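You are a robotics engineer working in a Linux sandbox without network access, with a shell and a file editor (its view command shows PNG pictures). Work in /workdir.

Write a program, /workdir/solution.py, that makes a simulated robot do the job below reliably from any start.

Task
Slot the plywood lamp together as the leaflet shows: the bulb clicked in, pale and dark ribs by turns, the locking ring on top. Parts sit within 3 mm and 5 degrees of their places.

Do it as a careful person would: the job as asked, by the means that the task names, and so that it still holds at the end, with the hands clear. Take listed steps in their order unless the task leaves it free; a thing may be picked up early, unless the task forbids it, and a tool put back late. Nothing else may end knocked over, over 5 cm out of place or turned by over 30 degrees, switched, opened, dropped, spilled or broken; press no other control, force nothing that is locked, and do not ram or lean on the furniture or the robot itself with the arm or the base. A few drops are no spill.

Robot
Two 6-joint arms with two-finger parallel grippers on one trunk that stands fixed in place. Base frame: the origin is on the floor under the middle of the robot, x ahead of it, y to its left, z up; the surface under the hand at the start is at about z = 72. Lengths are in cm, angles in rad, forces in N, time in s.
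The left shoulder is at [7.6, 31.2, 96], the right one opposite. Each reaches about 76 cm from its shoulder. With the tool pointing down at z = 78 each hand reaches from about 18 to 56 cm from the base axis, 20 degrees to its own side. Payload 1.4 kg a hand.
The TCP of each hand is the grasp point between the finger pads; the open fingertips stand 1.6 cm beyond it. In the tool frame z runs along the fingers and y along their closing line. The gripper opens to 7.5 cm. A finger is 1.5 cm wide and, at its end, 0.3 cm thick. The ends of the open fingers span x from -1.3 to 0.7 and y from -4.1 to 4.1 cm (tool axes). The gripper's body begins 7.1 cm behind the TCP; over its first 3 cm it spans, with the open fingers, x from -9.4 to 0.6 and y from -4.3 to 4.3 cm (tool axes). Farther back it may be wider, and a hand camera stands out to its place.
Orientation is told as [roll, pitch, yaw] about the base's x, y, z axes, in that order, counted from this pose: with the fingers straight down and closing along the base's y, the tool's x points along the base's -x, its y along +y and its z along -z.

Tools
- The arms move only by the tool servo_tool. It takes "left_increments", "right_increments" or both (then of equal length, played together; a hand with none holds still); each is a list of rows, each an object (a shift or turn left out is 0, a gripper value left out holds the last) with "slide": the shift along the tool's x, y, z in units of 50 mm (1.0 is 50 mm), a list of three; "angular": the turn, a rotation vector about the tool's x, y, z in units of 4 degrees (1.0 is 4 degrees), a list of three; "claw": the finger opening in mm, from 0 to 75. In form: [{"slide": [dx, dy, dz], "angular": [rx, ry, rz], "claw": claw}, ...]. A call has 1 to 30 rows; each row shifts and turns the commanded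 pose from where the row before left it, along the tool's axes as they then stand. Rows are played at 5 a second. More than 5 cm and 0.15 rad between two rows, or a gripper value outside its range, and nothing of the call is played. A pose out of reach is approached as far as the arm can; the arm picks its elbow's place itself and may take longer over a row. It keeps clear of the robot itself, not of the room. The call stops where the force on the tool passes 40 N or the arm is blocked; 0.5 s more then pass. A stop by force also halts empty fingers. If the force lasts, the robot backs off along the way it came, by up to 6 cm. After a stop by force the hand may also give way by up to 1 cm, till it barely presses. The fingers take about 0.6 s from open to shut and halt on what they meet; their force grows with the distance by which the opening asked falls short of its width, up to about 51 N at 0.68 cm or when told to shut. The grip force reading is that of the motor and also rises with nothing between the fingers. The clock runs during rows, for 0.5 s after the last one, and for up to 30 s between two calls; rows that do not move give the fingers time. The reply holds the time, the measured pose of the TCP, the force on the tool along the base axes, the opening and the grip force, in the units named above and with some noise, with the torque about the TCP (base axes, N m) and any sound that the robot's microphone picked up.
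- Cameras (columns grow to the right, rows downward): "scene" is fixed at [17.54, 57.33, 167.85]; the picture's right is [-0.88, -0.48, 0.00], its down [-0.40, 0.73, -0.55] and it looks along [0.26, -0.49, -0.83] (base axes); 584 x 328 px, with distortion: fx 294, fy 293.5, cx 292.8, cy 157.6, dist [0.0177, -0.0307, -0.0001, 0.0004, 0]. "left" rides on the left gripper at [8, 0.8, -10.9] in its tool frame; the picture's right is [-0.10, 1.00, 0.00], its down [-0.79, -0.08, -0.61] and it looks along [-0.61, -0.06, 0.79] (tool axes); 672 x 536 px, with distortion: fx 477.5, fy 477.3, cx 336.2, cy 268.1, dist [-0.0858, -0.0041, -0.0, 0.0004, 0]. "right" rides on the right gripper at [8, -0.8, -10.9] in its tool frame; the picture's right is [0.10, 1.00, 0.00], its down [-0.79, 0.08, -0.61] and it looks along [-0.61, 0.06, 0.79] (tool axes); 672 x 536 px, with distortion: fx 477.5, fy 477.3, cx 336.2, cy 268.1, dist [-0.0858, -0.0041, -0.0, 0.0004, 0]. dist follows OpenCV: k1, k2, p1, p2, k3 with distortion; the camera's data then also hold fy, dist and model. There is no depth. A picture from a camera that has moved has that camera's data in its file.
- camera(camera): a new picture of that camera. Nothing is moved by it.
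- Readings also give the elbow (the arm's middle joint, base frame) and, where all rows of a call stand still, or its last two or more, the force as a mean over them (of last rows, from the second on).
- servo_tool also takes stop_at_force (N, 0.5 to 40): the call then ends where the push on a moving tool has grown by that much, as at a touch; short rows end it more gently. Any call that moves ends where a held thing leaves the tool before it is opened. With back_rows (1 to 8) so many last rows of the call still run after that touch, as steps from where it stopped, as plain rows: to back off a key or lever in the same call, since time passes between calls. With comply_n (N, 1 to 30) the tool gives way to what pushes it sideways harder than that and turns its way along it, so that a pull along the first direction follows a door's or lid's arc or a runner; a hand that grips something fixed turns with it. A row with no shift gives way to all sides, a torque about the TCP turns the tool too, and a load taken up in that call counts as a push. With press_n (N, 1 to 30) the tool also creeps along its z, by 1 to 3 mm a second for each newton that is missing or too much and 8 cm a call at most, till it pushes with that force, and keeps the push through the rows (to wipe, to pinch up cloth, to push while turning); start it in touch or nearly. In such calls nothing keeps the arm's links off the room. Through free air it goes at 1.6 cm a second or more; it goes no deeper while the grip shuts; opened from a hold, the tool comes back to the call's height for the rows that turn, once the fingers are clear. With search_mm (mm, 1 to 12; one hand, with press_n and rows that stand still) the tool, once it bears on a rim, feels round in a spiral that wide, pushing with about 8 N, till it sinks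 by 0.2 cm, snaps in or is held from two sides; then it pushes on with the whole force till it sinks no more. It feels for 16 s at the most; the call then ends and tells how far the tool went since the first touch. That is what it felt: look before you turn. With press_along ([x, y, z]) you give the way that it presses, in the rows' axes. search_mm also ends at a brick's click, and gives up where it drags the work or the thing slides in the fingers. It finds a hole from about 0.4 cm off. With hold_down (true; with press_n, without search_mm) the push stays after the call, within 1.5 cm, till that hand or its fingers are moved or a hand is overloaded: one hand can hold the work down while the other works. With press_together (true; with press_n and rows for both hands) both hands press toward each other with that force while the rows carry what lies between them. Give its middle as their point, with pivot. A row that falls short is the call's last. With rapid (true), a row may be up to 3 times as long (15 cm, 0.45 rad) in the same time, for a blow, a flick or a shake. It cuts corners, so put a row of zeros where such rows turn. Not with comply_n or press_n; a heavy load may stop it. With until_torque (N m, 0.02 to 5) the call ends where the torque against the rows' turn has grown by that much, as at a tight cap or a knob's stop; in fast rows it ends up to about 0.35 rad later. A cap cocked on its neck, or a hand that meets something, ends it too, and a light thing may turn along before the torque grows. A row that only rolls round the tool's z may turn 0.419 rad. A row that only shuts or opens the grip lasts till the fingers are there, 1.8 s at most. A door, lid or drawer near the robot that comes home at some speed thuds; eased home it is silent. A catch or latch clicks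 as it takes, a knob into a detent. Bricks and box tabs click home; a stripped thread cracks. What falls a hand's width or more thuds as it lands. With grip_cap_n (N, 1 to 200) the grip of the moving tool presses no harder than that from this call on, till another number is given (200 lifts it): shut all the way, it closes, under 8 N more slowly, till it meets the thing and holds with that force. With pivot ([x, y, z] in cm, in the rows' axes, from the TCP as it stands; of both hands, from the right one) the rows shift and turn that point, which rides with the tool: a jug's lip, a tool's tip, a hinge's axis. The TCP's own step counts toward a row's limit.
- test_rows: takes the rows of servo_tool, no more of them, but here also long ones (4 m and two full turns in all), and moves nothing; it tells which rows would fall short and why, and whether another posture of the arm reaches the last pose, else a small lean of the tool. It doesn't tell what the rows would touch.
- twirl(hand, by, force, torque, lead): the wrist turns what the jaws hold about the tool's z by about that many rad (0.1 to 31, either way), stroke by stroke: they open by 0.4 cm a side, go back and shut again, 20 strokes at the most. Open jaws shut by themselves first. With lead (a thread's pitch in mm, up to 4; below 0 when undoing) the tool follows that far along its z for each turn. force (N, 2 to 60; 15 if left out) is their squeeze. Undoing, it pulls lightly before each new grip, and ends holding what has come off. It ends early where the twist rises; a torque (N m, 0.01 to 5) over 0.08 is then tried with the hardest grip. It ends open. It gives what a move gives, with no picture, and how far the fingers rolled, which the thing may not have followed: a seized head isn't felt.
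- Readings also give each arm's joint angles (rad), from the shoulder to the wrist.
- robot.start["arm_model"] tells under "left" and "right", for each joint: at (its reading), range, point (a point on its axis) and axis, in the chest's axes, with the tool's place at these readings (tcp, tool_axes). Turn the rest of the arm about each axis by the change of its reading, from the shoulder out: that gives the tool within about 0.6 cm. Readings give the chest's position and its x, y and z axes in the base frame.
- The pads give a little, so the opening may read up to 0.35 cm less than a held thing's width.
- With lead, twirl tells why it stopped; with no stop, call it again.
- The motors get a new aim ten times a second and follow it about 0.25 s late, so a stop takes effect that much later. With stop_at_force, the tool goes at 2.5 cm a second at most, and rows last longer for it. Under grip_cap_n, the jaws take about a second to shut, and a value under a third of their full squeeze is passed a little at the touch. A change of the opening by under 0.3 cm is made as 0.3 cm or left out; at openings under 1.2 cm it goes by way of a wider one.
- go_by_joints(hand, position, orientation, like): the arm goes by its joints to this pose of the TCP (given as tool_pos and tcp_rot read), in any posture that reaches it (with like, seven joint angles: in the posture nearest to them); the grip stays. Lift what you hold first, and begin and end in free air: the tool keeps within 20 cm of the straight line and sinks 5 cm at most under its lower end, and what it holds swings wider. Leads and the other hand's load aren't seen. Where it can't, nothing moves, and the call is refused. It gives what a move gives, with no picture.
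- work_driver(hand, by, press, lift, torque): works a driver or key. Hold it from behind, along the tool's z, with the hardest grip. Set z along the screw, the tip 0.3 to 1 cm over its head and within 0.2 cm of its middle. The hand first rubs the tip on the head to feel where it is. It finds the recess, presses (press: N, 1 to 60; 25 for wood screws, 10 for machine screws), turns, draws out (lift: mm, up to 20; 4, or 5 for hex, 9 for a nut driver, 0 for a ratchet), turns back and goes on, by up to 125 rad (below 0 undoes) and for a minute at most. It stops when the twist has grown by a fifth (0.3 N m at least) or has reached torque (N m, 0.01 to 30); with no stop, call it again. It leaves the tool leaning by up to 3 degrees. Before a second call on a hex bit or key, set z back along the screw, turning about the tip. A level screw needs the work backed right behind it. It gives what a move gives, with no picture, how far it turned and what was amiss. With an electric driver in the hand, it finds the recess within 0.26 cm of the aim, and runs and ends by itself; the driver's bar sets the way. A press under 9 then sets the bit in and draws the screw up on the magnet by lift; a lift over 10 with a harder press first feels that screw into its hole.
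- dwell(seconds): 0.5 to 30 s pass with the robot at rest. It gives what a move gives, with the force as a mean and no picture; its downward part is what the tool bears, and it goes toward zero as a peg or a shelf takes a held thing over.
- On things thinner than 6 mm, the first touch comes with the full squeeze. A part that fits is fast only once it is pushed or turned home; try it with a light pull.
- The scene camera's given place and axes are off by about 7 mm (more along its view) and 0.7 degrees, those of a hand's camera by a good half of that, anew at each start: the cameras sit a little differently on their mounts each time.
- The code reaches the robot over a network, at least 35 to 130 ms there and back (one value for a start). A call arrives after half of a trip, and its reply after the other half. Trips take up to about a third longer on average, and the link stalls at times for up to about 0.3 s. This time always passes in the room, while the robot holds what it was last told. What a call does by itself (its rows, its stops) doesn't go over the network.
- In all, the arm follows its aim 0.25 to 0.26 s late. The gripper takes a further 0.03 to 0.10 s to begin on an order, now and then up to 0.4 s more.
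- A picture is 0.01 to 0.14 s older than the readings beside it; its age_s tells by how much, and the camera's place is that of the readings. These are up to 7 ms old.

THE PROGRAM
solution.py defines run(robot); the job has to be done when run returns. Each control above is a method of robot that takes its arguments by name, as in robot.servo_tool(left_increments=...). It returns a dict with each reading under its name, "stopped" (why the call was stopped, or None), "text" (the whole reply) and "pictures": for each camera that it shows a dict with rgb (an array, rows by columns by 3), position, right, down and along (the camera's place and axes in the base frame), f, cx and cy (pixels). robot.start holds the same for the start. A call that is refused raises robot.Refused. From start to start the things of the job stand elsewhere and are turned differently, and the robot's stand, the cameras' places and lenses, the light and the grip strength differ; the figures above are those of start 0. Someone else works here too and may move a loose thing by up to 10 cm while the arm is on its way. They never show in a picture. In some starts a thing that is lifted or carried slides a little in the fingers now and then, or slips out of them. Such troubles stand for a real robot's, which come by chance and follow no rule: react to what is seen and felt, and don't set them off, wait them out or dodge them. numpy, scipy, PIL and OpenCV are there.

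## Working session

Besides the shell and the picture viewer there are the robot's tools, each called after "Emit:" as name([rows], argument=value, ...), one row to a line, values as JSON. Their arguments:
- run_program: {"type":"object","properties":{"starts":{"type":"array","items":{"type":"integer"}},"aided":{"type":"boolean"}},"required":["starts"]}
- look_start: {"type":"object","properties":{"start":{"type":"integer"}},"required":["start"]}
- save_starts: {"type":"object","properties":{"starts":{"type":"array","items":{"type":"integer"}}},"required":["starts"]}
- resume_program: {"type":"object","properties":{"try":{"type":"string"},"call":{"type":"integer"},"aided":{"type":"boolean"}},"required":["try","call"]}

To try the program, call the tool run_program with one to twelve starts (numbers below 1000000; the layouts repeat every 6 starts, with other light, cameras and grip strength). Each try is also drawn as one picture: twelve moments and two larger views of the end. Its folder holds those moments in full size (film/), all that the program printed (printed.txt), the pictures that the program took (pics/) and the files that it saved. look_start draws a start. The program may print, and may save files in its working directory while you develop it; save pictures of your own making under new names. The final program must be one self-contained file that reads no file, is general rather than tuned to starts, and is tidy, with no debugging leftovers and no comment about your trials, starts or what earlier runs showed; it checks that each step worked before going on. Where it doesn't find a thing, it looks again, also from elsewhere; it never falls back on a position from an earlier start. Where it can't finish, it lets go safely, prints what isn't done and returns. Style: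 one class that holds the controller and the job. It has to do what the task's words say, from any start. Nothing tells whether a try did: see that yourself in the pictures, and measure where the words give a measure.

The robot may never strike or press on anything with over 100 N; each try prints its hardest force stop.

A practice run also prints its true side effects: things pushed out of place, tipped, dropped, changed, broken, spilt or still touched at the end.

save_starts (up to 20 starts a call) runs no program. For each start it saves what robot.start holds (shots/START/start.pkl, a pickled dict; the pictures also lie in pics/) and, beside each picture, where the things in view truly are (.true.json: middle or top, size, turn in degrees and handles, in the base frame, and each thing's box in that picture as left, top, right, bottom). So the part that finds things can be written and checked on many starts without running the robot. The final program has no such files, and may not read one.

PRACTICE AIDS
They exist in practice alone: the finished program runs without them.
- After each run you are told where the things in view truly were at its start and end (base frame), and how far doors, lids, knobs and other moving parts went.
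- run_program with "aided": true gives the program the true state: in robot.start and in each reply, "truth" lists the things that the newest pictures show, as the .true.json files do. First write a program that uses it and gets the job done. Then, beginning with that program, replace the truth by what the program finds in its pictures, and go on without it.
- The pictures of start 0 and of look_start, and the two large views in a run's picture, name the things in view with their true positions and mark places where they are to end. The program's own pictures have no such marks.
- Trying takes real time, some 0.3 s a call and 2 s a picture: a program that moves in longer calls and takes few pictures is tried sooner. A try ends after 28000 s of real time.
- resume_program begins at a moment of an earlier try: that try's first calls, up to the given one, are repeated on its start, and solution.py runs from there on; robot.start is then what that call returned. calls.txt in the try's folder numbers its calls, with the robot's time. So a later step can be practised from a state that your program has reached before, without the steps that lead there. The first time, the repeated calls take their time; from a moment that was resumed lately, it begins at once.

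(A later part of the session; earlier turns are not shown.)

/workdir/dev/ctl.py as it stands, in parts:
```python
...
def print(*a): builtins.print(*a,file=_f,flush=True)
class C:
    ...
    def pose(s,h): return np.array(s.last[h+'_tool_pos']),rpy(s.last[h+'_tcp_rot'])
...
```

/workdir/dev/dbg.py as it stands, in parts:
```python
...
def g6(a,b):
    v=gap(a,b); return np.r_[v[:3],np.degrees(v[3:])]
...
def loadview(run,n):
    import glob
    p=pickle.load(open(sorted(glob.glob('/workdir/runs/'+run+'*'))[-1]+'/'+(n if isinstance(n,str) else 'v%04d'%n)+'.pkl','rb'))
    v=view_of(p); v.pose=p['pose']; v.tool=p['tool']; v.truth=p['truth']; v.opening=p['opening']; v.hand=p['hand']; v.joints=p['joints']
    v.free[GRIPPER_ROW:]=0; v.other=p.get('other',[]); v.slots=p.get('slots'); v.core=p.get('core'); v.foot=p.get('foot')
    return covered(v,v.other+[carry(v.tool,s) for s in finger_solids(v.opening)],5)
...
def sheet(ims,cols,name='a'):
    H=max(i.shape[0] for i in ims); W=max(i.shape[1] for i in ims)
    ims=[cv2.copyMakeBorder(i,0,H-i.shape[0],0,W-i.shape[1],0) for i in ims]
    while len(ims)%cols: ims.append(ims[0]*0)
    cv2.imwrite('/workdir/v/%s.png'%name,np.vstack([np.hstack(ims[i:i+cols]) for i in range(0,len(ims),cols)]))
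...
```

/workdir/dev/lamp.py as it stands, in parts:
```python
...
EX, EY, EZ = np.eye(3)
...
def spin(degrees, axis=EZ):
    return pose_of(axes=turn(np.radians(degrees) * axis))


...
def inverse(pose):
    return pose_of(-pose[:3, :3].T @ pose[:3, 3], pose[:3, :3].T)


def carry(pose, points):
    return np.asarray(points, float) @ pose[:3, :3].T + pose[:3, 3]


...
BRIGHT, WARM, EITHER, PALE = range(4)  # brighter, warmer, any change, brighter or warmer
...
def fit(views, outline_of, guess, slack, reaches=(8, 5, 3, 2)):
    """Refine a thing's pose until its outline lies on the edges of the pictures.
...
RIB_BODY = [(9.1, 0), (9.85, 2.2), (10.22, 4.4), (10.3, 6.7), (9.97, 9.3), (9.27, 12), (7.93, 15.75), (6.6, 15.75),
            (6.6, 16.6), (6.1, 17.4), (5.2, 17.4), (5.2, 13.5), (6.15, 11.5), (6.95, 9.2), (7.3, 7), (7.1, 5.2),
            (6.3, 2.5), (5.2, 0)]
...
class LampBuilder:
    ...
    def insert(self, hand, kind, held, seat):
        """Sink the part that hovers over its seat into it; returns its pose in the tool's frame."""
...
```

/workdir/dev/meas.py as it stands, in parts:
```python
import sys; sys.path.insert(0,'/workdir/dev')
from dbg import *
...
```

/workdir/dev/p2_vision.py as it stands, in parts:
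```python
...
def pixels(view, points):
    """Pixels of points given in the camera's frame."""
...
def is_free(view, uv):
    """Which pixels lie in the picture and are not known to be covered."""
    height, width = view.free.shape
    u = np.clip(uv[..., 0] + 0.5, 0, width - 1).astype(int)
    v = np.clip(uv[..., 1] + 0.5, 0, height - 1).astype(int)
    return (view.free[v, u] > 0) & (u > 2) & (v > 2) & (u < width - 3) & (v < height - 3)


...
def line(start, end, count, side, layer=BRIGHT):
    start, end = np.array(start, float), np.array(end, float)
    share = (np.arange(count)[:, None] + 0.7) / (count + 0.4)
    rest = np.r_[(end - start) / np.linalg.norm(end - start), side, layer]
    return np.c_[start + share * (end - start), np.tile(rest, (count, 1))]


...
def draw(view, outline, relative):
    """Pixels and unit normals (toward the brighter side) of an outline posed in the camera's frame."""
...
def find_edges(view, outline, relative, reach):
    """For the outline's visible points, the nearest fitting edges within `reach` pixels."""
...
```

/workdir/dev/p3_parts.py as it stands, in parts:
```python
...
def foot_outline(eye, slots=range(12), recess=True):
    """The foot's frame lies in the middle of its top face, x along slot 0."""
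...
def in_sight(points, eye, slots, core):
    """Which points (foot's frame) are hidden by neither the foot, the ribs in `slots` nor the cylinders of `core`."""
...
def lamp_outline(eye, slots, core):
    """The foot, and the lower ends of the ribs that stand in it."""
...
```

```bash
cd /workdir && cut -c1-200 runs/019_start1/log.txt | head -260
```

```text
===== tube
  grasp tube 90 yaw 22 [-0.06  0.   -0.06 -0.07 -0.08  0.15] 4.88
   measure tube 95 [ 0.06 -0.02 -0.1  -0.12 -0.06  0.  ] 72 0.88 in foot [-0.23 -0.29 21.31 -0.98  1.57  0.03] ('TRUE', [44.2, -4.5, 87.7], -101.0, 2)
   measure tube 102 [ 0.08  0.11 -1.27 -0.34  0.08  0.03] 80 0.91 in foot [ 0.08  0.11 16.04 -0.21  0.12 -0.2 ] ('TRUE', [44.6, -3.9, 83.7], -101.0, 0)
    > 105 before [ 0.14  0.12  1.91  0.11 -0.09 -0.01] [0.2, 0.7, -0.9]
    > 106  [-0.5  -0.42  1.03 -0.61  0.52  0.29] [-0.3, -0.2, -1.5]
    > 107  [-0.75 -0.5   0.35 -0.62  0.99  0.37] [-0.9, 0.3, 0.0]
   seek tube True
    > 108  [-0.31 -0.16  0.05 -0.2   0.2   0.33] [-0.4, 0.0, 2.5]
    > 109  [-0.38 -0.13  0.02 -0.19  0.32  0.37] [0.4, 0.9, 3.0]
    > 110  [-0.26 -0.03 -0.04  0.07  0.14  0.34] [-0.4, -0.3, 4.1]
    > 111  [ 0.14  0.01  0.18  0.21 -0.65  0.32] [0.5, 0.3, -0.8]
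   measure tube 115 [-0.05 -0.06 -1.    0.64  1.22 -0.  ] 56 0.92 in foot [-0.04 -0.11 13.78  0.85  0.57  0.33] ('TRUE', [44.5, -4.1, 82.4], -100.0, 1)
   locate outline 118 r 0.0 [ 0.37  0.51  0.12 -0.45  1.26 -0.  ] 17 0.23
  inspect tube 118 None
[43.6  -5.87 74.4   2.18  0.  ] 49.83491086959839
MARK tube call 119
===== wheel
  grasp wheel 134 yaw -3 [ 0.08  0.01 -0.07  0.03 -0.02  0.  ] 2.02
   measure wheel 136 [-0.18 -0.04  0.02 -0.21  0.31 -0.37] 138 0.92 in foot [-0.37 -0.26 19.34 -0.33  0.46 -0.87] ('TRUE', [44.5, -4.5, 94.0], -25.0, 1)
   measure wheel 140 [ 0.    0.24 -0.04 -0.02  0.21  0.45] 144 0.99 in foot [ 0.04  0.04 17.47  0.11  0.11  0.26] ('TRUE', [44.7, -4.0, 92.1], -24.0, 0)
    > 143 before [-0.06  0.03  1.57 -0.08 -0.27 -0.16] [1.1, 0.4, 5.9]
    > 144  [ 0.03 -0.06  1.48  0.05 -0.87 -0.25] [-0.9, -1.1, 8.2]
    > 145  [ 0.04 -0.04  1.44  0.02 -1.09 -0.18] [-0.5, -1.0, 8.3]
    > 146  [ 0.03 -0.04  1.46 -0.07 -1.02 -0.23] [-1.2, -1.4, 7.8]
    > 147  [ 0.03 -0.23  1.46 -0.05 -0.96 -0.22] [0.7, 0.4, 8.8]
    > 148  [ 0.39 -0.09  1.47 -0.17 -1.53 -0.13] [-1.4, -2.0, 5.9]
    > 149  [ 0.43  0.03  1.48  0.04 -1.67 -0.08] [0.6, -1.0, 8.2]
    > 150  [ 0.38 -0.16  1.45 -0.18 -1.88 -0.28] [0.6, 0.5, 6.5]
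    > 151  [ 0.35 -0.41  1.43 -0.4  -1.73 -0.37] [-1.3, -0.2, 5.7]
    > 152  [ 0.64 -0.21  1.5  -0.31 -1.85 -0.04] [-1.3, -2.3, 5.8]
    > 153  [ 0.69  0.04  1.48 -0.13 -2.05 -0.29] [0.3, -0.8, 6.0]
    > 154  [ 0.57 -0.17  1.42 -0.37 -2.43 -0.31] [-1.0, -1.3, 4.9]
    > 155  [ 0.53 -0.57  1.46 -0.52 -1.89 -0.36] [-2.8, -0.7, 4.8]
    > 156  [ 1.12 -0.26  1.52 -0.27 -2.44 -0.12] [-1.5, -1.0, 5.4]
   seek wheel False
   measure wheel 158 [ 0.06 -0.13  0.03 -0.06 -0.43 -0.38] 136 0.99 in foot [ 0.47 -0.38 16.86 -0.23 -1.09 -0.57] ('TRUE', [45.3, -4.1, 91.6], -25.0, 1)
    > 161 before [ 0.16 -0.11  1.64 -0.4  -0.79 -0.13] [2.3, 0.7, 4.1]
    > 162  [ 0.17 -0.09  1.49 -0.31 -1.26  0.2 ] [-1.7, -1.2, 5.2]
    > 163  [ 0.15 -0.06  1.46 -0.3  -1.2   0.2 ] [-1.4, -1.1, 5.6]
    > 164  [ 0.15 -0.05  1.48 -0.2  -1.09  0.25] [-1.6, -2.5, 5.4]
    > 165  [ 0.16 -0.15  1.46 -0.29 -1.08  0.21] [-0.9, -2.1, 7.2]
    > 166  [ 0.18 -0.01  1.47 -0.27 -0.97  0.32] [-1.7, -2.5, 5.3]
    > 167  [ 0.22  0.12  1.5  -0.04 -1.34  0.09] [1.0, -0.3, 7.8]
    > 168  [ 0.15  0.11  1.49 -0.17 -1.16  0.13] [-0.5, -0.6, 5.6]
    > 169  [ 0.15 -0.19  1.49 -0.45 -1.06  0.15] [-0.6, -0.2, 6.9]
    > 170  [ 0.23  0.03  1.48 -0.27 -0.85  0.37] [-1.9, -1.5, 6.4]
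    > 171  [ 0.23  0.31  1.47  0.13 -1.3   0.37] [-0.7, -2.1, 6.9]
    > 172  [ 0.03  0.22  1.47 -0.03 -1.11  0.41] [0.7, 0.3, 5.7]
    > 173  [ 0.02 -0.26  1.47 -0.33 -0.67  0.16] [-2.8, -0.9, 4.9]
    > 174  [ 0.59  0.11  1.51 -0.04 -1.28  0.29] [-0.7, -1.3, 6.8]
   seek wheel False
   measure wheel 176 [ 0.02  0.    0.04 -0.1  -0.26 -0.16] 141 0.99 in foot [-0.15  0.37 16.87  0.17  0.5   0.15] ('TRUE', [44.3, -3.9, 91.6], -24.0, 1)
    > 179 before [ 0.24 -0.    1.62  0.17 -0.76 -0.08] [-0.7, 0.2, 3.7]
    > 180  [ 0.22  0.04  1.49  0.08 -1.39 -0.08] [-2.2, -1.6, 5.2]
    > 181  [ 0.22  0.05  1.47  0.08 -1.5  -0.08] [-0.4, 0.2, 7.8]
    > 182  [ 0.22  0.02  1.49  0.08 -1.5  -0.08] [-0.6, 0.4, 6.8]
    > 183  [ 0.18 -0.12  1.49 -0.08 -1.48  0.19] [-3.0, -0.9, 6.4]
    > 184  [ 0.25 -0.06  1.51 -0.08 -1.36  0.26] [-1.2, -0.2, 6.4]
    > 185  [ 0.24  0.13  1.49  0.11 -1.56  0.38] [-0.4, -0.9, 6.8]
    > 186  [ 0.19 -0.08  1.5   0.   -1.55  0.06] [1.1, 0.7, 7.1]
    > 187  [ 0.2  -0.25  1.48  0.01 -1.26  0.16] [-2.0, -0.6, 4.9]
    > 188  [ 0.33 -0.1   1.5  -0.03 -1.14  0.29] [-2.9, -1.1, 6.2]
    > 189  [ 0.36  0.26  1.5   0.33 -1.7   0.19] [-1.4, -2.0, 5.6]
    > 190  [ 0.27 -0.05  1.47  0.03 -1.9  -0.12] [-1.7, -0.5, 5.7]
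    > 191  [ 0.26 -0.39  1.47 -0.33 -1.4   0.04] [-3.2, -0.5, 5.0]
    > 192  [ 0.89 -0.23  1.52 -0.19 -2.16  0.24] [-2.5, -1.2, 4.8]
   seek wheel False
   measure wheel 194 [ 0.01  0.03 -0.03  0.13 -0.11 -0.11] 140 0.99 in foot [ 0.11 -0.3  16.84  0.03 -0.43  0.08] ('TRUE', [45.0, -4.3, 91.5], -24.0, 0)
    > 197 before [ 0.12 -0.04  1.58 -0.13 -0.54  0.04] [-0.6, -1.0, 4.7]
    > 198  [ 0.12  0.    1.48 -0.12 -1.06 -0.26] [-1.0, -0.7, 6.7]
    > 199  [ 0.13 -0.02  1.45 -0.03 -1.24 -0.27] [0.4, -0.9, 7.4]
    > 200  [ 0.12 -0.04  1.46 -0.03 -1.24 -0.38] [-1.2, -0.4, 6.8]
    > 201  [ 0.13 -0.13  1.45 -0.12 -1.06 -0.43] [-2.5, -1.9, 5.6]
    > 202  [ 0.15  0.    1.47 -0.14 -1.06 -0.31] [-0.5, -0.8, 6.9]
    > 203  [ 0.14  0.13  1.47  0.02 -1.19 -0.26] [-1.5, -1.8, 5.4]
    > 204  [ 0.14  0.01  1.48 -0.19 -1.24 -0.55] [1.8, 1.1, 7.6]
    > 205  [ 0.1  -0.29  1.46 -0.51 -1.08 -0.56] [-2.7, -1.5, 6.3]
    > 206  [ 0.24 -0.07  1.5  -0.34 -0.93 -0.46] [-0.3, -1.1, 7.1]
    > 207  [ 0.48  0.35  1.47  0.01 -1.66 -0.45] [0.0, -1.4, 6.5]
    > 208  [ 0.41  0.18  1.47  0.   -2.   -0.44] [0.8, 1.5, 6.9]
    > 209  [ 0.37 -0.23  1.48 -0.38 -1.5  -0.51] [-0.2, 1.0, 7.2]
    > 210  [ 0.61  0.09  1.5  -0.08 -1.58 -0.26] [-0.4, -1.2, 6.2]
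   seek wheel False
   measure wheel 212 [ 0.   -0.06 -0.01  0.03  0.02 -0.2 ] 140 0.99 in foot [ 0.07  0.04 16.83 -0.09  0.28 -0.64] ('TRUE', [44.7, -4.0, 91.5], -25.0, 0)
    > 215 before [ 0.19 -0.07  1.56 -0.03 -1.04 -0.07] [-2.3, -0.5, 2.7]
    > 216  [ 0.18  0.03  1.46 -0.02 -1.21  0.4 ] [-0.6, -0.5, 7.0]
    > 217  [ 0.18  0.02  1.44 -0.02 -1.21  0.4 ] [-0.9, 0.2, 6.6]
    > 218  [ 0.18  0.01  1.46 -0.03 -1.33  0.34] [-0.1, 0.6, 6.1]
    > 219  [ 0.17 -0.1   1.44 -0.11 -1.03  0.24] [-2.1, -1.1, 4.4]
    > 220  [ 0.2   0.01  1.46  0.17 -1.06  0.33] [-2.0, -1.4, 5.3]
    > 221  [ 0.22  0.23  1.46  0.21 -1.18  0.26] [-0.7, -0.6, 6.8]
    > 222  [ 0.15  0.09  1.45 -0.08 -1.44  0.16] [2.1, -0.2, 6.9]
    > 223  [ 0.16 -0.21  1.45 -0.26 -1.13  0.36] [-1.5, 0.2, 5.9]
    > 224  [ 0.21  0.01  1.47  0.04 -0.92  0.57] [-1.6, -1.0, 6.3]
    > 225  [ 0.22  0.32  1.44  0.21 -1.35  0.54] [-0.6, -1.6, 4.4]
    > 226  [ 0.09  0.09  1.44  0.09 -1.52  0.22] [0.7, -0.5, 6.2]
    > 227  [ 0.09 -0.26  1.45  0.05 -0.93  0.33] [-0.8, 0.2, 5.8]
    > 228  [ 0.75  0.05  1.5   0.15 -1.74  0.53] [2.1, 0.8, 7.5]
   seek wheel False
   measure wheel 230 [ 0.    0.02 -0.   -0.07 -0.1  -0.09] 146 0.99 in foot [-0.33  0.06 16.8   0.11  0.56  0.32] ('TRUE', [44.4, -4.2, 91.5], -24.0, 1)
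    > 233 before [ 0.03 -0.04  1.54  0.07 -0.46  0.11] [0.7, 1.5, 5.4]
    > 234  [ 0.06 -0.03  1.43 -0.1  -1.03 -0.05] [-0.1, -0.3, 6.8]
    > 235  [ 0.07 -0.01  1.41 -0.06 -0.98 -0.04] [0.6, 0.1, 8.8]
    > 236  [ 0.06 -0.06  1.43  0.   -0.98 -0.12] [-0.3, -0.8, 8.3]
    > 237  [ 0.05 -0.13  1.45 -0.14 -1.03 -0.33] [-1.3, -0.2, 6.8]
    > 238  [ 0.35 -0.03  1.45 -0.07 -1.32 -0.28] [-0.2, -0.7, 2.3]
    > 239  [ 0.36  0.08  1.45 -0.04 -1.44 -0.27] [0.8, -0.5, 7.2]
    > 240  [ 0.29 -0.02  1.42 -0.09 -1.72 -0.44] [0.0, -0.3, 4.7]
    > 241  [ 0.29 -0.32  1.42 -0.36 -1.57 -0.36] [-1.2, -1.1, 6.2]
    > 242  [ 0.4  -0.05  1.45 -0.39 -1.35 -0.23] [-1.2, -1.1, 6.1]
    > 243  [ 0.48  0.32  1.45  0.01 -1.74 -0.24] [0.1, -0.3, 6.3]
    > 244  [ 0.35  0.2   1.37 -0.09 -2.07 -0.35] [-1.6, -0.3, 5.2]
    > 245  [ 0.35 -0.32  1.43 -0.53 -1.56 -0.44] [-0.6, 0.9, 6.8]
    > 246  [ 1.05  0.03  1.47 -0.09 -2.52 -0.13] [-0.9, -0.6, 5.6]
   seek wheel False
   measure wheel 248 [ 0.   -0.07 -0.02  0.06  0.04 -0.23] 135 0.98 in foot [ 0.29  0.3  16.78  0.06 -0.48 -0.4 ] ('TRUE', [44.7, -3.7, 91.5], -25.0, 1)
    > 251 before [ 0.08 -0.03  1.47  0.02 -0.29  0.3 ] [-0.8, -0.9, 1.6]
    > 252  [ 0.09  0.01  1.38  0.23 -0.88  0.17] [-1.3, -0.5, 5.1]
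    > 253  [ 0.08  0.03  1.36  0.28 -0.89  0.31] [-1.4, -0.1, 4.9]
    > 254  [ 0.08  0.03  1.39  0.28 -0.89  0.31] [-0.2, -0.4, 5.4]
    > 255  [ 0.07 -0.04  1.39  0.22 -0.88  0.06] [-1.8, -0.3, 4.5]
    > 256  [ 0.12 -0.01  1.39  0.19 -0.82  0.26] [-1.5, -0.7, 4.9]
    > 257  [ 0.13  0.22  1.4   0.5  -0.97  0.48] [-0.1, 0.2, 6.3]
    > 258  [ 0.07  0.04  1.37  0.43 -1.13  0.24] [0.4, 1.4, 5.1]
    > 259  [ 0.08 -0.12  1.38  0.19 -0.82  0.15] [-1.4, -1.1, 4.2]
    > 260  [ 0.47  0.05  1.41  0.31 -1.23  0.32] [-2.1, -1.9, 3.6]
    > 261  [ 0.49  0.33  1.43  0.52 -1.72  0.41] [0.6, 0.2, 5.5]
    > 262  [ 0.06  0.05  1.31  0.46 -1.14  0.09] [-0.9, 0.6, 5.2]
    > 263  [ 0.1  -0.36  1.31 -0.07 -0.74 -0.05] [-0.4, 0.6, 7.1]
    > 264  [ 0.68 -0.16  1.35 -0.07 -1.37  0.31] [-1.5, -0.6, 4.6]
   seek wheel False
   measure wheel 266 [-0.03  0.04 -0.02  0.13  0.08 -0.13] 147 0.99 in foot [-0.16 -0.31 16.7  -0.1   1.02  0.22] ('TRUE', [44.7, -4.4, 91.4], -24.0, 1)
    > 269 before [ 0.1   0.04  1.28 -0.09 -0.48  0.12] [-0.3, -0.9, 0.5]
    > 270  [ 0.18  0.24  0.67 -0.19 -0.59  0.  ] [-0.3, -0.7, 2.8]
    > 271  [ 0.39  0.3   0.62 -0.12 -0.99  0.04] [-2.3, -2.5, 2.3]
    > 272  [ 0.23  0.26  0.66  0.01 -0.78 -0.04] [0.6, -0.2, 2.9]
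    > 273  [ 0.35  0.04  0.69 -0.4  -0.97 -0.22] [1.7, 1.1, 2.8]
    > 274  [ 0.56  0.17  0.66 -0.22 -1.39 -0.08] [-0.6, -0.9, 1.3]
    > 275  [ 0.63  0.54  0.63  0.38 -1.56 -0.04] [0.4, -0.2, 2.3]
    > 276  [-0.06  0.22  0.65 -0.15 -0.36 -0.38] [-1.2, -1.3, 1.6]
    > 277  [-0.36 -0.31  0.01 -0.83  1.08 -0.5 ] [-1.3, -0.8, -0.5]
   seek wheel True
    > 278  [-0.3   0.12 -0.09 -0.14  0.5  -0.25] [1.6, 0.1, 3.8]
    > 279  [-0.32  0.13 -0.12 -0.12  0.61 -0.14] [-0.7, 0.0, 3.8]
    > 280  [-0.27  0.12  0.02 -0.38  0.35 -0.21] [3.9, 2.4, 3.9]
   measure wheel 281 [ 0.01 -0.01  0.01  0.13 -0.37 -0.15] 142 0.99 in foot [-0.01  0.12 15.23 -0.25 -0.02 -0.36] ('TRUE', [44.6, -4.0, 89.9], -25.0, 0)
  inspect wheel 284 [-0.02  0.09  0.01 -0.06 -0.04 -0.3 ]
[43.6  -5.79 74.4   2.31  0.  ] 323.7567572593689
MARK wheel call 285
===== rib 0 324.3310179710388
   locate outline 290 r 1.0 [-0.17 -0.05 -0.12 -0.    0.62  0.11] 169 0.8
  grasp rib 297 yaw 21 [-0.05  0.   -0.06  0.03 -0.08 -0.19] 0.33
   measure rib 301 [ 0.01  0.08 -0.12  0.03 -0.18 -0.51] 107 0.68 in foot [ 2.77 -0.13  3.01  0.17 -0.14 -0.63] ('TRUE', [35.1, 0.6, 85.4], 155.0, 0)
   wheel [ 0.01  0.   15.19 -0.17 -0.06 -0.28] 181 0.99
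   measure rib 307 [-0.04  0.11  0.08 -0.28 -0.14 -0.78] 123 0.71 in foot [ 0.18  0.25  2.45 -0.34 -0.01 -0.98] ('TRUE', [37.3, -0.8, 84.8], 156.0, 0)
    > 310 before [ 0.01  0.01  1.69  0.12 -0.01  0.1 ] [0.2, 0.2, 1.3]
    > 311  [-0.01  0.06  1.23  0.2   0.   -0.1 ] [0.1, 0.5, 1.1]
    > 312  [ 0.04  0.1   1.12  0.17  0.18 -0.16] [0.2, 1.6, 0.6]
    > 313  [ 0.09  0.37  1.04  0.2  -0.06 -0.39] [-0.4, 1.7, 0.6]
    > 314  [-0.05 -0.09  0.74  0.08  0.17 -0.08] [-1.8, -1.4, -0.1]
   seek rib True
    > 315  [ 0.07  0.17  0.21  0.1   0.   -0.42] [-0.8, 1.0, 1.6]
    > 316  [ 0.04  0.12  0.06  0.06  0.05 -0.38] [-2.0, 0.9, 7.1]
    > 317  [ 0.03  0.02 -0.   -0.2   0.08 -0.31] [-1.1, 0.6, 8.2]
    > 318  [-0.05  0.15  0.15 -0.06  0.38 -0.29] [-0.9, 1.2, 0.5]
   measure rib 320 [ 0.01  0.07 -0.19 -0.1   0.32 -0.27] 98 0.72 in foot [-0.09  0.12  0.04  0.01  0.71 -0.51] ('TRUE', [37.5, -0.7, 82.5], 157.0, 1)
    > 323  [ 0.21 -0.16 -0.11 -0.04 -0.02  0.55] [1.0, 0.9, 6.3]
    > 324  [ 0.14 -0.16 -0.02  0.09  0.29  0.78] [0.5, 0.5, 1.0]
    > 327  [ 0.15 -0.11 -0.09 -0.18 -0.09  0.59] [-1.0, 0.7, 5.6]
    > 328  [ 0.1  -0.13 -0.04 -0.12  0.09  0.68] [-0.1, 0.3, 0.5]
    > 331  [ 0.09 -0.09 -0.02  0.03 -0.05  0.45] [0.8, 0.4, 4.9]
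    > 332  [ 0.04 -0.11  0.04  0.1   0.07  0.6 ] [-0.5, 0.4, 0.8]
  swing 13 calls from [43.59 -5.91 74.4   2.14] target [ 44.   -7.5  74.4 -58. ] got [ 45.22  -6.86  74.4  -55.21]
MARK rib1 call 336
===== rib 1 442.14710903167725
   locate outline 342 r 1.0 [-0.06  0.16 -0.2   0.09  0.52  0.36] 157 0.68
   locate outline 346 r 1.0 [ 0.01 -0.08 -0.07 -0.05  0.02 -0.08] 113 0.66
  grasp rib 349 yaw 21 [ 0.09  0.   -0.04 -0.04 -0.06 -0.17] 0.33
   measure rib 353 [ 0.04  0.05 -0.06 -0.04 -0.33 -0.17] 105 0.67 in foot [ 2.85  0.49  3.07  0.37 -0.65 -0.36] ('TRUE', [36.5, -1.0, 85.5], 158.0, 1)
   wheel [-0.04  0.12 15.24 -0.1  -0.15  0.72] 175 0.99
   measure rib 359 [-0.03  0.13  0.03 -0.36 -0.03 -1.09] 120 0.69 in foot [ 0.16  0.22  2.43 -1.31  0.25 -1.17] ('TRUE', [39.0, -1.8, 84.8], 158.0, 1)
    > 362 before [-0.04 -0.02  1.77 -0.12 -0.02  0.2 ] [-0.6, -0.3, -0.1]
    > 363  [-0.    0.02  1.24  0.08  0.01  0.05] [-0.8, 1.1, 1.3]
    > 364  [-0.    0.03  0.86  0.07  0.01 -0.01] [0.0, 0.0, 0.8]
   seek rib True
    > 365  [ 0.06  0.2   0.3   0.14  0.18 -0.2 ] [-2.2, 2.0, 3.6]
    > 366  [ 0.02  0.07  0.    0.13  0.19 -0.2 ] [-0.8, -0.9, 5.9]
    > 367  [ 0.03  0.01 -0.03  0.01  0.19 -0.19] [-0.9, 0.7, 8.0]
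    > 368  [-0.15 -0.    0.09  0.17  0.53  0.01] [-0.9, -0.4, -0.9]
   measure rib 370 [-0.    0.11 -0.08  0.1   0.16 -0.24] 101 0.78 in foot [-0.08  0.08  0.09 -0.47  0.68 -0.26] ('TRUE', [39.2, -1.7, 82.5], 159.0, 1)
    > 373  [ 0.13 -0.06 -0.05  0.1  -0.05  0.43] [-0.2, -0.1, 3.7]
    > 374  [ 0.09 -0.07 -0.    0.12  0.13  0.55] [-0.7, 0.9, 0.3]
  swing 5 calls from [ 45.39  -6.56  74.4  -55.21] target [  44.    -4.5   74.4 -118. ] got [  44.95   -4.31   74.4  -115.09]
MARK rib2 call 378
===== rib 2 524.0833055973053
   locate outline 384 r 1.0 [-0.04  0.22 -0.21  0.07  0.5   0.46] 160 0.68
   locate outline 388 r 1.0 [ 0.04 -0.02 -0.05 -0.18  0.03 -0.23] 143 0.74
  grasp rib 391 yaw 20 [ 0.08 -0.05  0.08  0.19  0.21  0.07] 0.33
   measure rib 395 [ 0.05  0.03 -0.06  0.09 -0.5   0.07] 101 0.66 in foot [ 2.65  0.52  3.12  0.54 -0.36 -0.33] ('TRUE', [36.2, 1.4, 85.6], 158.0, 1)
   wheel [-0.05  0.07 15.24 -0.12 -0.1   1.15] 169 0.98
   measure rib 401 [-0.07  0.03 -0.02  0.02  0.06 -0.08] 101 0.61 in foot [ 0.24  0.1   2.39 -1.    0.19 -0.14] ('TRUE', [38.4, 0.7, 84.8], 158.0, 1)
    > 404 before [-0.04 -0.02  1.79  0.07 -0.02  0.23] [-1.0, -0.9, 0.2]
    > 405  [ 0.05 -0.06  1.3  -0.06 -0.01 -0.11] [0.0, -0.3, 1.6]
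    > 406  [-0.01 -0.04  0.91 -0.02 -0.01 -0.15] [1.0, -0.7, 0.8]
   seek rib True
    > 407  [ 0.02  0.01  0.23  0.19 -0.11 -0.25] [0.8, -1.3, 0.2]
    > 408  [-0.02 -0.06 -0.02  0.17  0.01 -0.36] [-1.7, 0.6, 8.9]
    > 409  [ 0.08 -0.   -0.04 -0.02 -0.01 -0.27] [-0.5, 0.0, 3.2]
    > 410  [-0.12 -0.04  0.05  0.15  0.39 -0.12] [-1.0, -0.6, 1.0]
   measure rib 412 [ 0.    0.02 -0.05  0.04  0.02  0.07] 79 0.64 in foot [-0.06 -0.02  0.06 -0.46  0.41 -0.  ] ('TRUE', [38.7, 0.7, 82.5], 158.0, 1)
    > 415  [ 0.22 -0.11 -0.06  0.11 -0.22  0.27] [-2.7, 1.3, 4.9]
    > 416  [ 0.25 -0.12  0.07  0.18 -0.09  0.08] [1.3, -0.2, 0.3]
  swing 5 calls from [  45.02   -3.91   74.4  -114.94] target [  44.    -3.    74.4 -178. ] got [  44.51   -2.77   74.4  -177.58]
MARK rib3 call 420
===== rib 3 612.8228530883789
  grasp rib 433 yaw 20 [-0.08  0.03 -0.01  0.2  -0.14 -0.04] 0.33
   measure rib 437 [ 0.01  0.09 -0.06  0.08 -0.4  -0.75] 98 0.63 in foot [ 2.65  0.2   3.19  0.36 -0.4  -1.05] ('TRUE', [36.0, 3.6, 85.6], 155.0, 1)
   wheel [-0.03  0.09 15.26 -0.05  0.03  1.49] 158 0.98
   measure rib 443 [ 0.01  0.13  0.05 -0.27 -0.11 -0.73] 119 0.72 in foot [ 0.23  0.31  2.52 -1.3   0.03 -0.72] ('TRUE', [38.0, 2.3, 84.8], 156.0, 1)
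    > 446 before [-0.11  0.1   1.82  0.01  0.14  0.07] [1.3, -0.4, 0.6]
    > 447  [-0.01  0.1   1.37  0.23  0.04  0.21] [-0.4, 0.4, 1.1]
    > 448  [ 0.03  0.12  1.    0.11 -0.13 -0.08] [0.4, -0.4, 1.1]
   seek rib True
    > 449  [ 0.03  0.14  0.46  0.12 -0.24 -0.2 ] [1.1, 0.3, 0.7]
    > 450  [ 0.05  0.1   0.12 -0.05 -0.16 -0.15] [-0.4, 0.8, 5.2]
    > 451  [ 0.07  0.1   0.09 -0.07 -0.04 -0.2 ] [-0.9, 0.9, 7.9]
    > 452  [-0.03  0.17  0.19  0.01  0.13 -0.1 ] [0.3, 0.7, 0.1]
   measure rib 454 [-0.03  0.07 -0.15 -0.04  0.4  -0.35] 100 0.79 in foot [-0.06  0.11  0.05 -0.9   0.55 -0.37] ('TRUE', [38.2, 2.4, 82.5], 157.0, 1)
    > 457  [ 0.12 -0.03 -0.06  0.25 -0.14  0.48] [-1.7, 0.6, 2.9]
    > 458  [ 0.08 -0.05 -0.01  0.31 -0.01  0.57] [-3.8, 1.9, 1.8]
  swing 5 calls from [  44.49   -2.41   74.4  -177.36] target [ 44.   -3.   74.4 122. ] got [ 44.63  -2.8   74.4  124.33]
MARK rib4 call 462
===== rib 4 703.7316012382507
  grasp rib 474 yaw 19 [-0.02 -0.08 -0.04  0.    0.01  0.16] 0.33
   measure rib 478 [-0.02  0.05 -0.09  0.03 -0.16  0.29] 99 0.63 in foot [ 2.56  0.4   3.2   0.16 -0.16 -0.42] ('TRUE', [35.9, 2.9, 85.6], 157.0, 0)
   wheel [-0.08  0.14 15.26 -0.01  0.    1.51] 144 0.98
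   locate <lambda> 483 r 1.2 [ 0.47 -0.1  -0.12  0.17  0.01  0.26] 173 0.74
   locate <lambda> 484 r 1.2 [-0.45  0.05  0.03  0.25  0.13 -0.56] 165 0.77
   measure rib 484 [-0.15 -0.   -0.06 -0.01 -0.08 -0.09] 101 0.6 in foot [ 0.16  0.31  2.58 -1.21  0.58 -0.36] ('TRUE', [38.1, 2.0, 84.9], 157.0, 1)
    > 487 before [ 0.17 -0.13  1.45 -0.03 -0.51 -0.05] [-0.3, 0.1, -0.2]
    > 488  [ 0.05  0.04  1.03  0.32 -0.21 -0.01] [-0.5, -1.7, -0.9]
    > 489  [ 0.08  0.06  0.54  0.33 -0.33 -0.07] [1.4, 0.0, 0.7]
   seek rib True
    > 490  [ 0.05  0.02  0.01  0.28 -0.24  0.2 ] [-1.2, -0.2, 3.5]
    > 491  [ 0.05 -0.   -0.01  0.24 -0.23  0.07] [-0.9, 0.4, 4.5]
    > 492  [ 0.05 -0.01 -0.03  0.15 -0.12 -0.07] [0.0, 0.9, 6.8]
    > 493  [-0.05  0.02  0.05  0.38  0.06  0.15] [-0.8, 1.0, 0.4]
   measure rib 495 [ 0.09 -0.   -0.08 -0.15 -0.12 -0.1 ] 90 0.71 in foot [-0.06 -0.03 -0.09 -0.71 -0.02 -0.01] ('TRUE', [38.4, 2.2, 82.5], 158.0, 1)
    > 498  [ 0.12 -0.04 -0.07  0.01 -0.11  0.12] [-0.1, 1.4, 4.3]
    > 499  [ 0.06 -0.06 -0.01 -0.05  0.05  0.04] [0.2, 0.7, 2.7]
  swing 5 calls from [ 44.73  -2.33  74.4  124.58] target [44.  -3.  74.4 62. ] got [44.6  -2.9  74.4  63.74]
MARK rib5 call 503
===== rib 5 797.505627155304
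  grasp rib 515 yaw 20 [-0.01 -0.02  0.02 -0.04  0.18  0.03] 0.33
   locate <lambda> 518 r 1.2 [ 0.3   0.29 -0.06  0.13 -0.08 -0.03] 176 0.77
   measure rib 519 [-0.41  0.09 -0.14 -0.03  0.97 -0.56] 117 0.63 in foot [ 2.31  0.5   3.14  0.01  0.75 -0.69] ('TRUE', [36.2, 3.0, 85.4], 157.0, 0)
   wheel [ 0.13  0.18 15.4   0.23  0.33  1.32] 135 0.98
   locate <lambda> 524 r 1.2 [ 0.35 -0.21 -0.11  0.14 -0.02 -0.08] 130 0.59
   locate <lambda> 524 r 12 [ 0.35 -0.21 -0.11  0.14 -0.02 -0.08] 130 0.59
```

View /workdir/runs/019_start1/film.png

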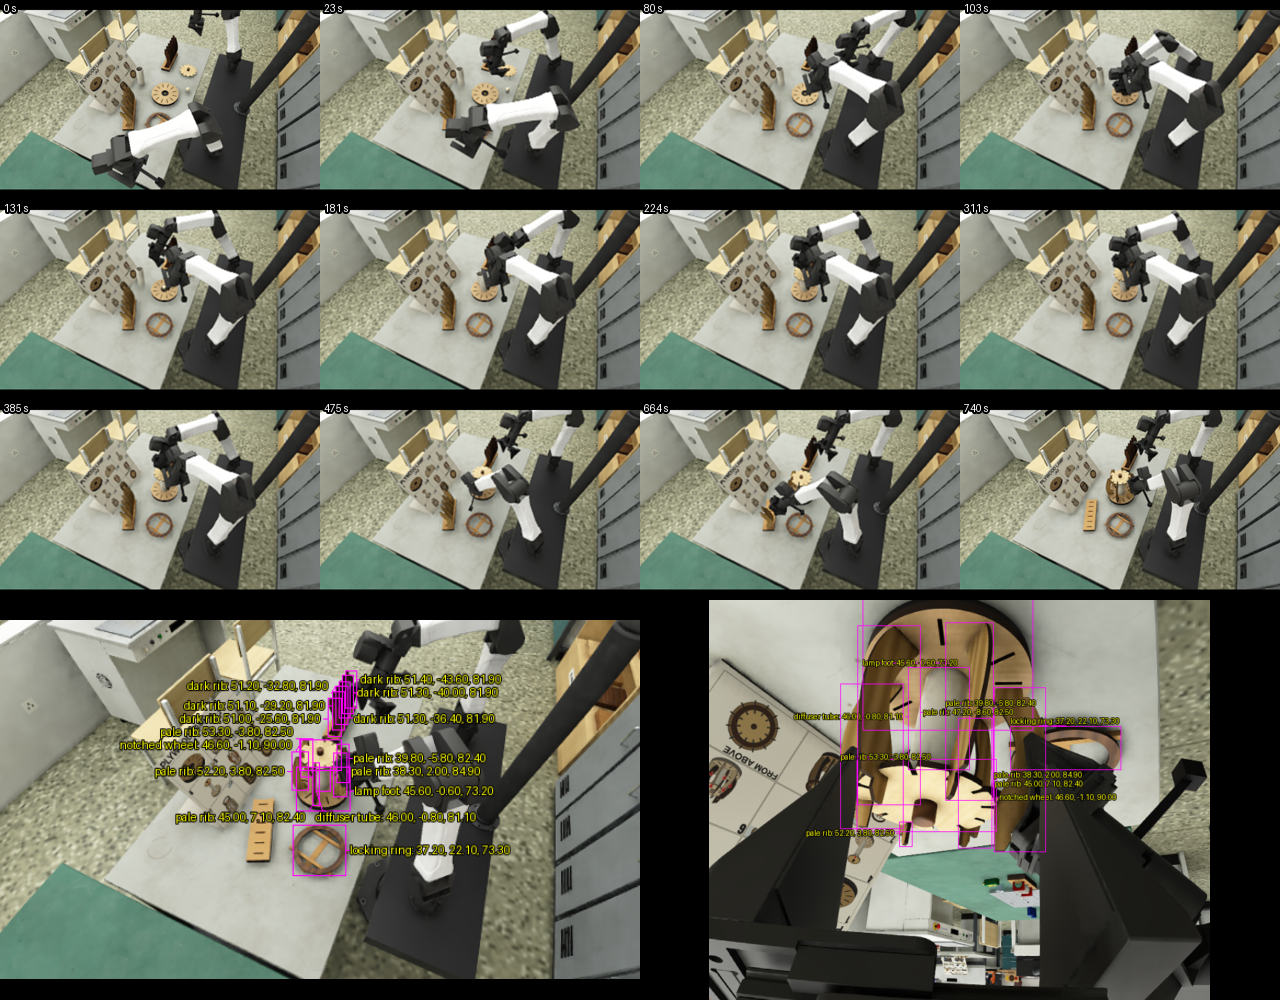

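```bash
cd /workdir && cat > /tmp/a.py <<'E'
import sys; sys.path.insert(0,'/workdir/dev')
from dbg import *
def hitmap(v,o,pose,sc=1.5,crop=None,im=None):
    if im is None:
        im=v.rgb.astype(np.uint8)[...,::-1].copy(); im=np.clip(255*(im/255.)**0.7,0,255).astype(np.uint8)
        im[(cv2.dilate(v.free,np.ones((3,3)))>0)&(v.free==0)]=(255,128,0)
        im=cv2.resize(im,None,fx=sc,fy=sc,interpolation=cv2.INTER_CUBIC)
    rel=inverse(v.pose)@pose; ol=o(inverse(rel)[:3,3]); uv,n=draw(v,ol,rel); seen=is_free(v,uv)
    m=find_edges(v,ol,rel,2); u2=pixels(v,carry(rel,m.points)); hit=u2[np.abs(((m.target-u2)*m.normal).sum(1))<1]
    for p,c in [(p,(0,0,255)) for p in uv[seen]]+[(p,(0,255,0)) for p in hit]:
        cv2.circle(im,(int(((p[0]+.5)*sc-.5)*16),int(((p[1]+.5)*sc-.5)*16)),22,c,-1,cv2.LINE_AA,4)
    return im
def cut(im,crop,sc=1.5):
    x,y,w,h=[int(c*sc) for c in crop]; return cv2.rotate(im[y:y+h,x:x+w],cv2.ROTATE_180)
if __name__=='__main__':
  ims=[]
  for n in (524,525):
    v=loadview('019',n); o=lambda e: lamp_outline(e,v.slots,v.core)
    f=fit([v],o,v.foot,(1,1,1,1,1,2),(12,8,5,3,2)); print(f.hits,f.share,v.slots)
    ims.append(cut(hitmap(v,o,f.pose),(80,0,500,430)))
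  sheet(ims,2)
E
sed -n '/^def hitmap/,/^if __name__/p' /tmp/a.py | head -n -1 >> dev/dbg.py; python3 /tmp/a.py
```

```text
133 0.588495575221239 [5, 7, 9, 11, 1]
132 0.559322033898305 [5, 7, 9, 11, 1]
```

View /workdir/v/a.png

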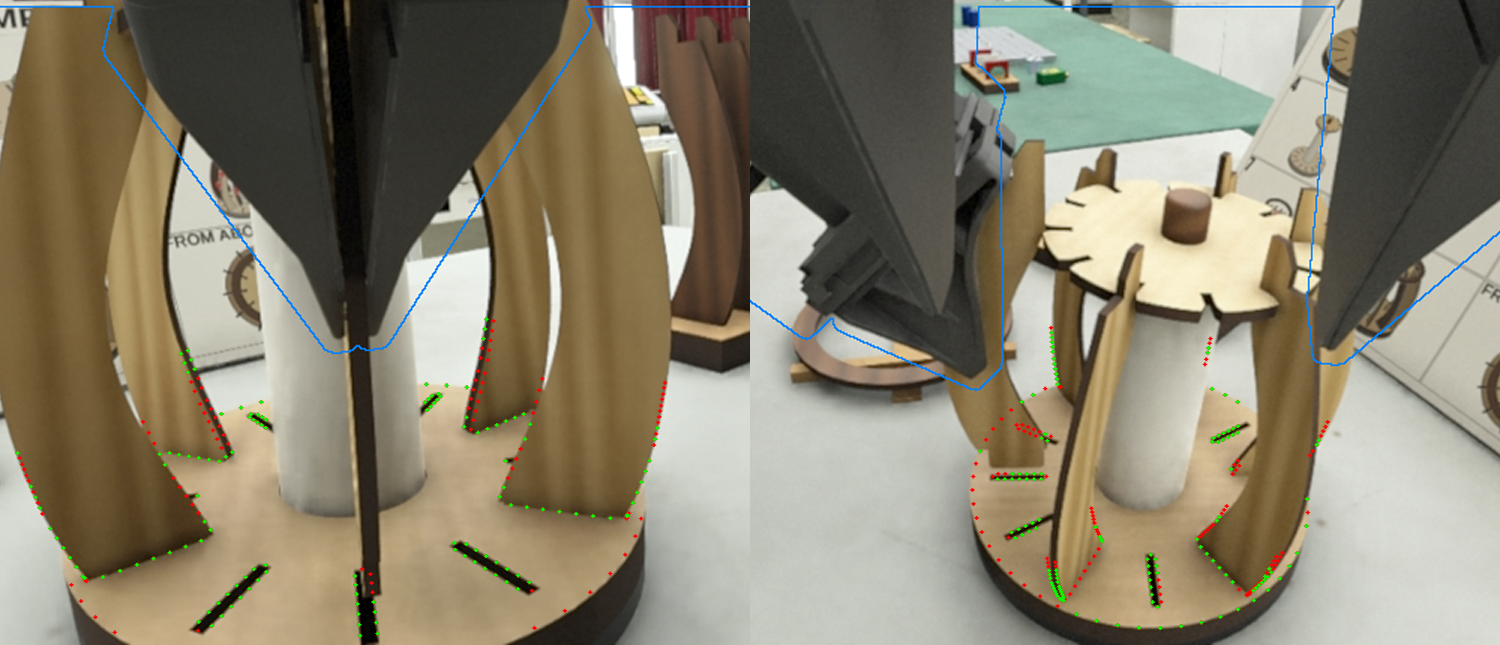

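```bash
cd /workdir && cat > /tmp/b.py <<'E'
import sys,glob; sys.path.insert(0,'/workdir/dev')
from dbg import *
from collections import defaultdict
res=defaultdict(list)
corners=np.insert(RIB_BODY,1,0,axis=1).astype(float)
def footonly(v):
    def o(e):
        f=foot_outline(e,[k for k in range(12) if k not in v.slots],False); return f[in_sight(f[:,:3],e,v.slots,v.core)]
    return o
for f in sorted(glob.glob('runs/019_start1/v0*.pkl')):
    n=int(f[-8:-4])
    if n<336: continue
    v=loadview('019',n)
    r=fit([v],footonly(v),v.foot,(1,1,1,1,1,2),(14,8,5,3,2))
    if r.hits<60 or r.share<.6: continue
    print(n,v.hand,r.hits,round(r.share,2),len(v.slots),g6(v.foot,r.pose))
    for slot in v.slots:
        P=r.pose@spin(30*slot); eye=(inverse(P)@v.pose)[:3,3]
        if abs(eye[1])<0.45*np.linalg.norm(eye-[8,0,8]): continue
        side=np.sign(eye[1]); rel=inverse(v.pose)@P
        for i,(a,b) in enumerate(zip(corners,corners[1:])):
            out=np.cross(EY,b-a); out/=np.linalg.norm(out)
            faces=out@(eye-a)>0
            s=-side if faces else side   # silhouette edge
            ol=line(a+s*.2*EY,b+s*.2*EY,4,out,EITHER)
            ok=in_sight(carry(spin(30*slot),ol[:,:3]+.15*out),(inverse(r.pose)@v.pose)[:3,3],set(v.slots)-{slot},v.core)
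            for k in np.flatnonzero(ok):
                m=find_edges(v,ol[k:k+1],rel,5)
                if len(m.points):
                    u=pixels(v,carry(rel,m.points)); g=((pixels(v,carry(rel,m.points+.01*out))-u)*m.normal).sum()/.01
                    if abs(g)>8: res[i,k].append(((m.target-u)*m.normal).sum()/g)
for i in range(len(corners)-1):
    print(RIB_BODY[i],RIB_BODY[i+1],[ (round(float(np.median(res[i,k])),2),len(res[i,k])) for k in range(4) if res[i,k]])
E
python3 /tmp/b.py
```

```text
352 left 172 1.0 1 [-0.11  0.44  0.07  0.19  0.15  0.37]
353 right 191 0.99 1 [-0.13  0.28  0.01 -0.07  0.07  0.07]
358 left 157 0.97 1 [-0.04  0.3   0.04  0.14  0.23  0.55]
359 right 180 0.93 1 [-0.01 -0.01  0.01 -0.07  0.1   0.08]
369 left 152 0.91 1 [-0.    0.29  0.02  0.18  0.24  0.62]
370 right 177 0.92 1 [-0.    0.01 -0.01 -0.04  0.03  0.01]
375 left 150 1.0 2 [-0.67  0.74 -0.03 -0.11 -0.15  2.98]
394 left 155 1.0 2 [-0.38  0.02  0.04 -0.07  0.22  0.33]
395 right 190 0.98 2 [-0.38 -0.11  0.01 -0.04 -0.11  0.21]
400 left 141 0.97 2 [-0.15  0.21  0.02 -0.14  0.24  0.39]
401 right 181 0.94 2 [ 0.03 -0.01  0.01 -0.04 -0.13  0.07]
411 left 137 0.91 2 [-0.17  0.22 -0.   -0.13  0.36  0.46]
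412 right 176 0.91 2 [-0.    0.01  0.01 -0.01 -0.14 -0.02]
417 left 135 1.0 3 [-0.55 -0.28 -0.01  0.11 -0.16  0.56]
436 left 146 0.95 3 [-0.09 -0.18 -0.02 -0.24  0.02  0.18]
437 right 166 0.98 3 [ 0.04 -0.3   0.05 -0.   -0.15  0.13]
442 left 139 0.97 3 [-0.26  0.04 -0.04 -0.25 -0.04  0.12]
443 right 157 0.93 3 [ 0.01  0.04  0.04 -0.01 -0.14 -0.13]
453 left 135 0.89 3 [-0.14  0.14 -0.03 -0.33 -0.01  0.13]
454 right 162 0.96 3 [-0.    0.04  0.02  0.04 -0.06 -0.2 ]
459 left 135 1.0 4 [-0.15 -0.65 -0.04  0.2  -0.03  2.43]
477 left 135 1.0 4 [ 0.12 -0.31 -0.01 -0.13 -0.17  0.34]
478 right 131 0.98 4 [ 0.3  -0.29  0.02  0.07 -0.1   0.22]
483 left 120 0.98 4 [-0.17 -0.22 -0.03 -0.12 -0.28  0.23]
484 right 119 0.89 4 [-0.03  0.04  0.04  0.09 -0.08 -0.09]
494 left 117 0.89 4 [-0.1  -0.22 -0.03 -0.22 -0.31  0.68]
495 right 119 0.89 4 [ 0.03  0.01  0.01  0.05 -0.07  0.21]
500 left 115 1.0 5 [ 0.45 -0.44 -0.04  0.09  0.14  1.6 ]
518 left 95 1.0 5 [ 0.4  -0.01  0.    0.09 -0.15  0.04]
519 right 97 0.98 5 [ 0.45  0.14  0.03  0.1   0.05 -0.02]
524 left 80 0.95 5 [-0.03 -0.19 -0.01  0.14 -0.2  -0.02]
525 right 81 0.83 5 [-0.18  0.03  0.05  0.07  0.08 -0.28]
(9.1, 0) (9.85, 2.2) [(-0.08, 32), (-0.05, 37), (-0.04, 37), (-0.06, 37)]
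(9.85, 2.2) (10.22, 4.4) [(-0.06, 37), (-0.04, 37), (-0.03, 37), (-0.04, 37)]
(10.22, 4.4) (10.3, 6.7) [(-0.03, 37), (-0.01, 37), (-0.01, 37), (-0.02, 37)]
(10.3, 6.7) (9.97, 9.3) [(-0.02, 35), (-0.0, 33), (0.01, 28), (-0.03, 27)]
(9.97, 9.3) (9.27, 12) [(-0.02, 26), (0.03, 25), (0.03, 25), (0.02, 23)]
(9.27, 12) (7.93, 15.75) [(0.03, 23), (0.06, 16), (0.06, 14), (0.07, 13)]
(7.93, 15.75) (6.6, 15.75) [(0.06, 15), (0.06, 21), (0.07, 22), (0.08, 14)]
(6.6, 15.75) (6.6, 16.6) [(-0.02, 13), (-0.01, 13), (-0.03, 13), (0.0, 14)]
(6.6, 16.6) (6.1, 17.4) [(-0.01, 19), (-0.01, 19), (-0.01, 19), (0.01, 18)]
(6.1, 17.4) (5.2, 17.4) [(0.14, 15), (0.14, 15), (0.12, 17), (0.1, 17)]
(5.2, 17.4) (5.2, 13.5) [(-0.07, 11), (-0.03, 9)]
(5.2, 13.5) (6.15, 11.5) [(-0.18, 5), (0.0, 5), (0.12, 10), (0.12, 12)]
(6.15, 11.5) (6.95, 9.2) [(0.12, 23), (0.09, 32), (0.07, 35), (0.05, 38)]
(6.95, 9.2) (7.3, 7) [(0.02, 41), (-0.01, 42), (-0.04, 44), (0.02, 46)]
(7.3, 7) (7.1, 5.2) [(-0.01, 47), (-0.05, 47), (-0.07, 47), (-0.06, 45)]
(7.1, 5.2) (6.3, 2.5) [(-0.07, 42), (-0.07, 44), (-0.04, 47), (0.01, 47)]
(6.3, 2.5) (5.2, 0) [(0.07, 46), (0.08, 48), (0.08, 53), (0.06, 53)]
```

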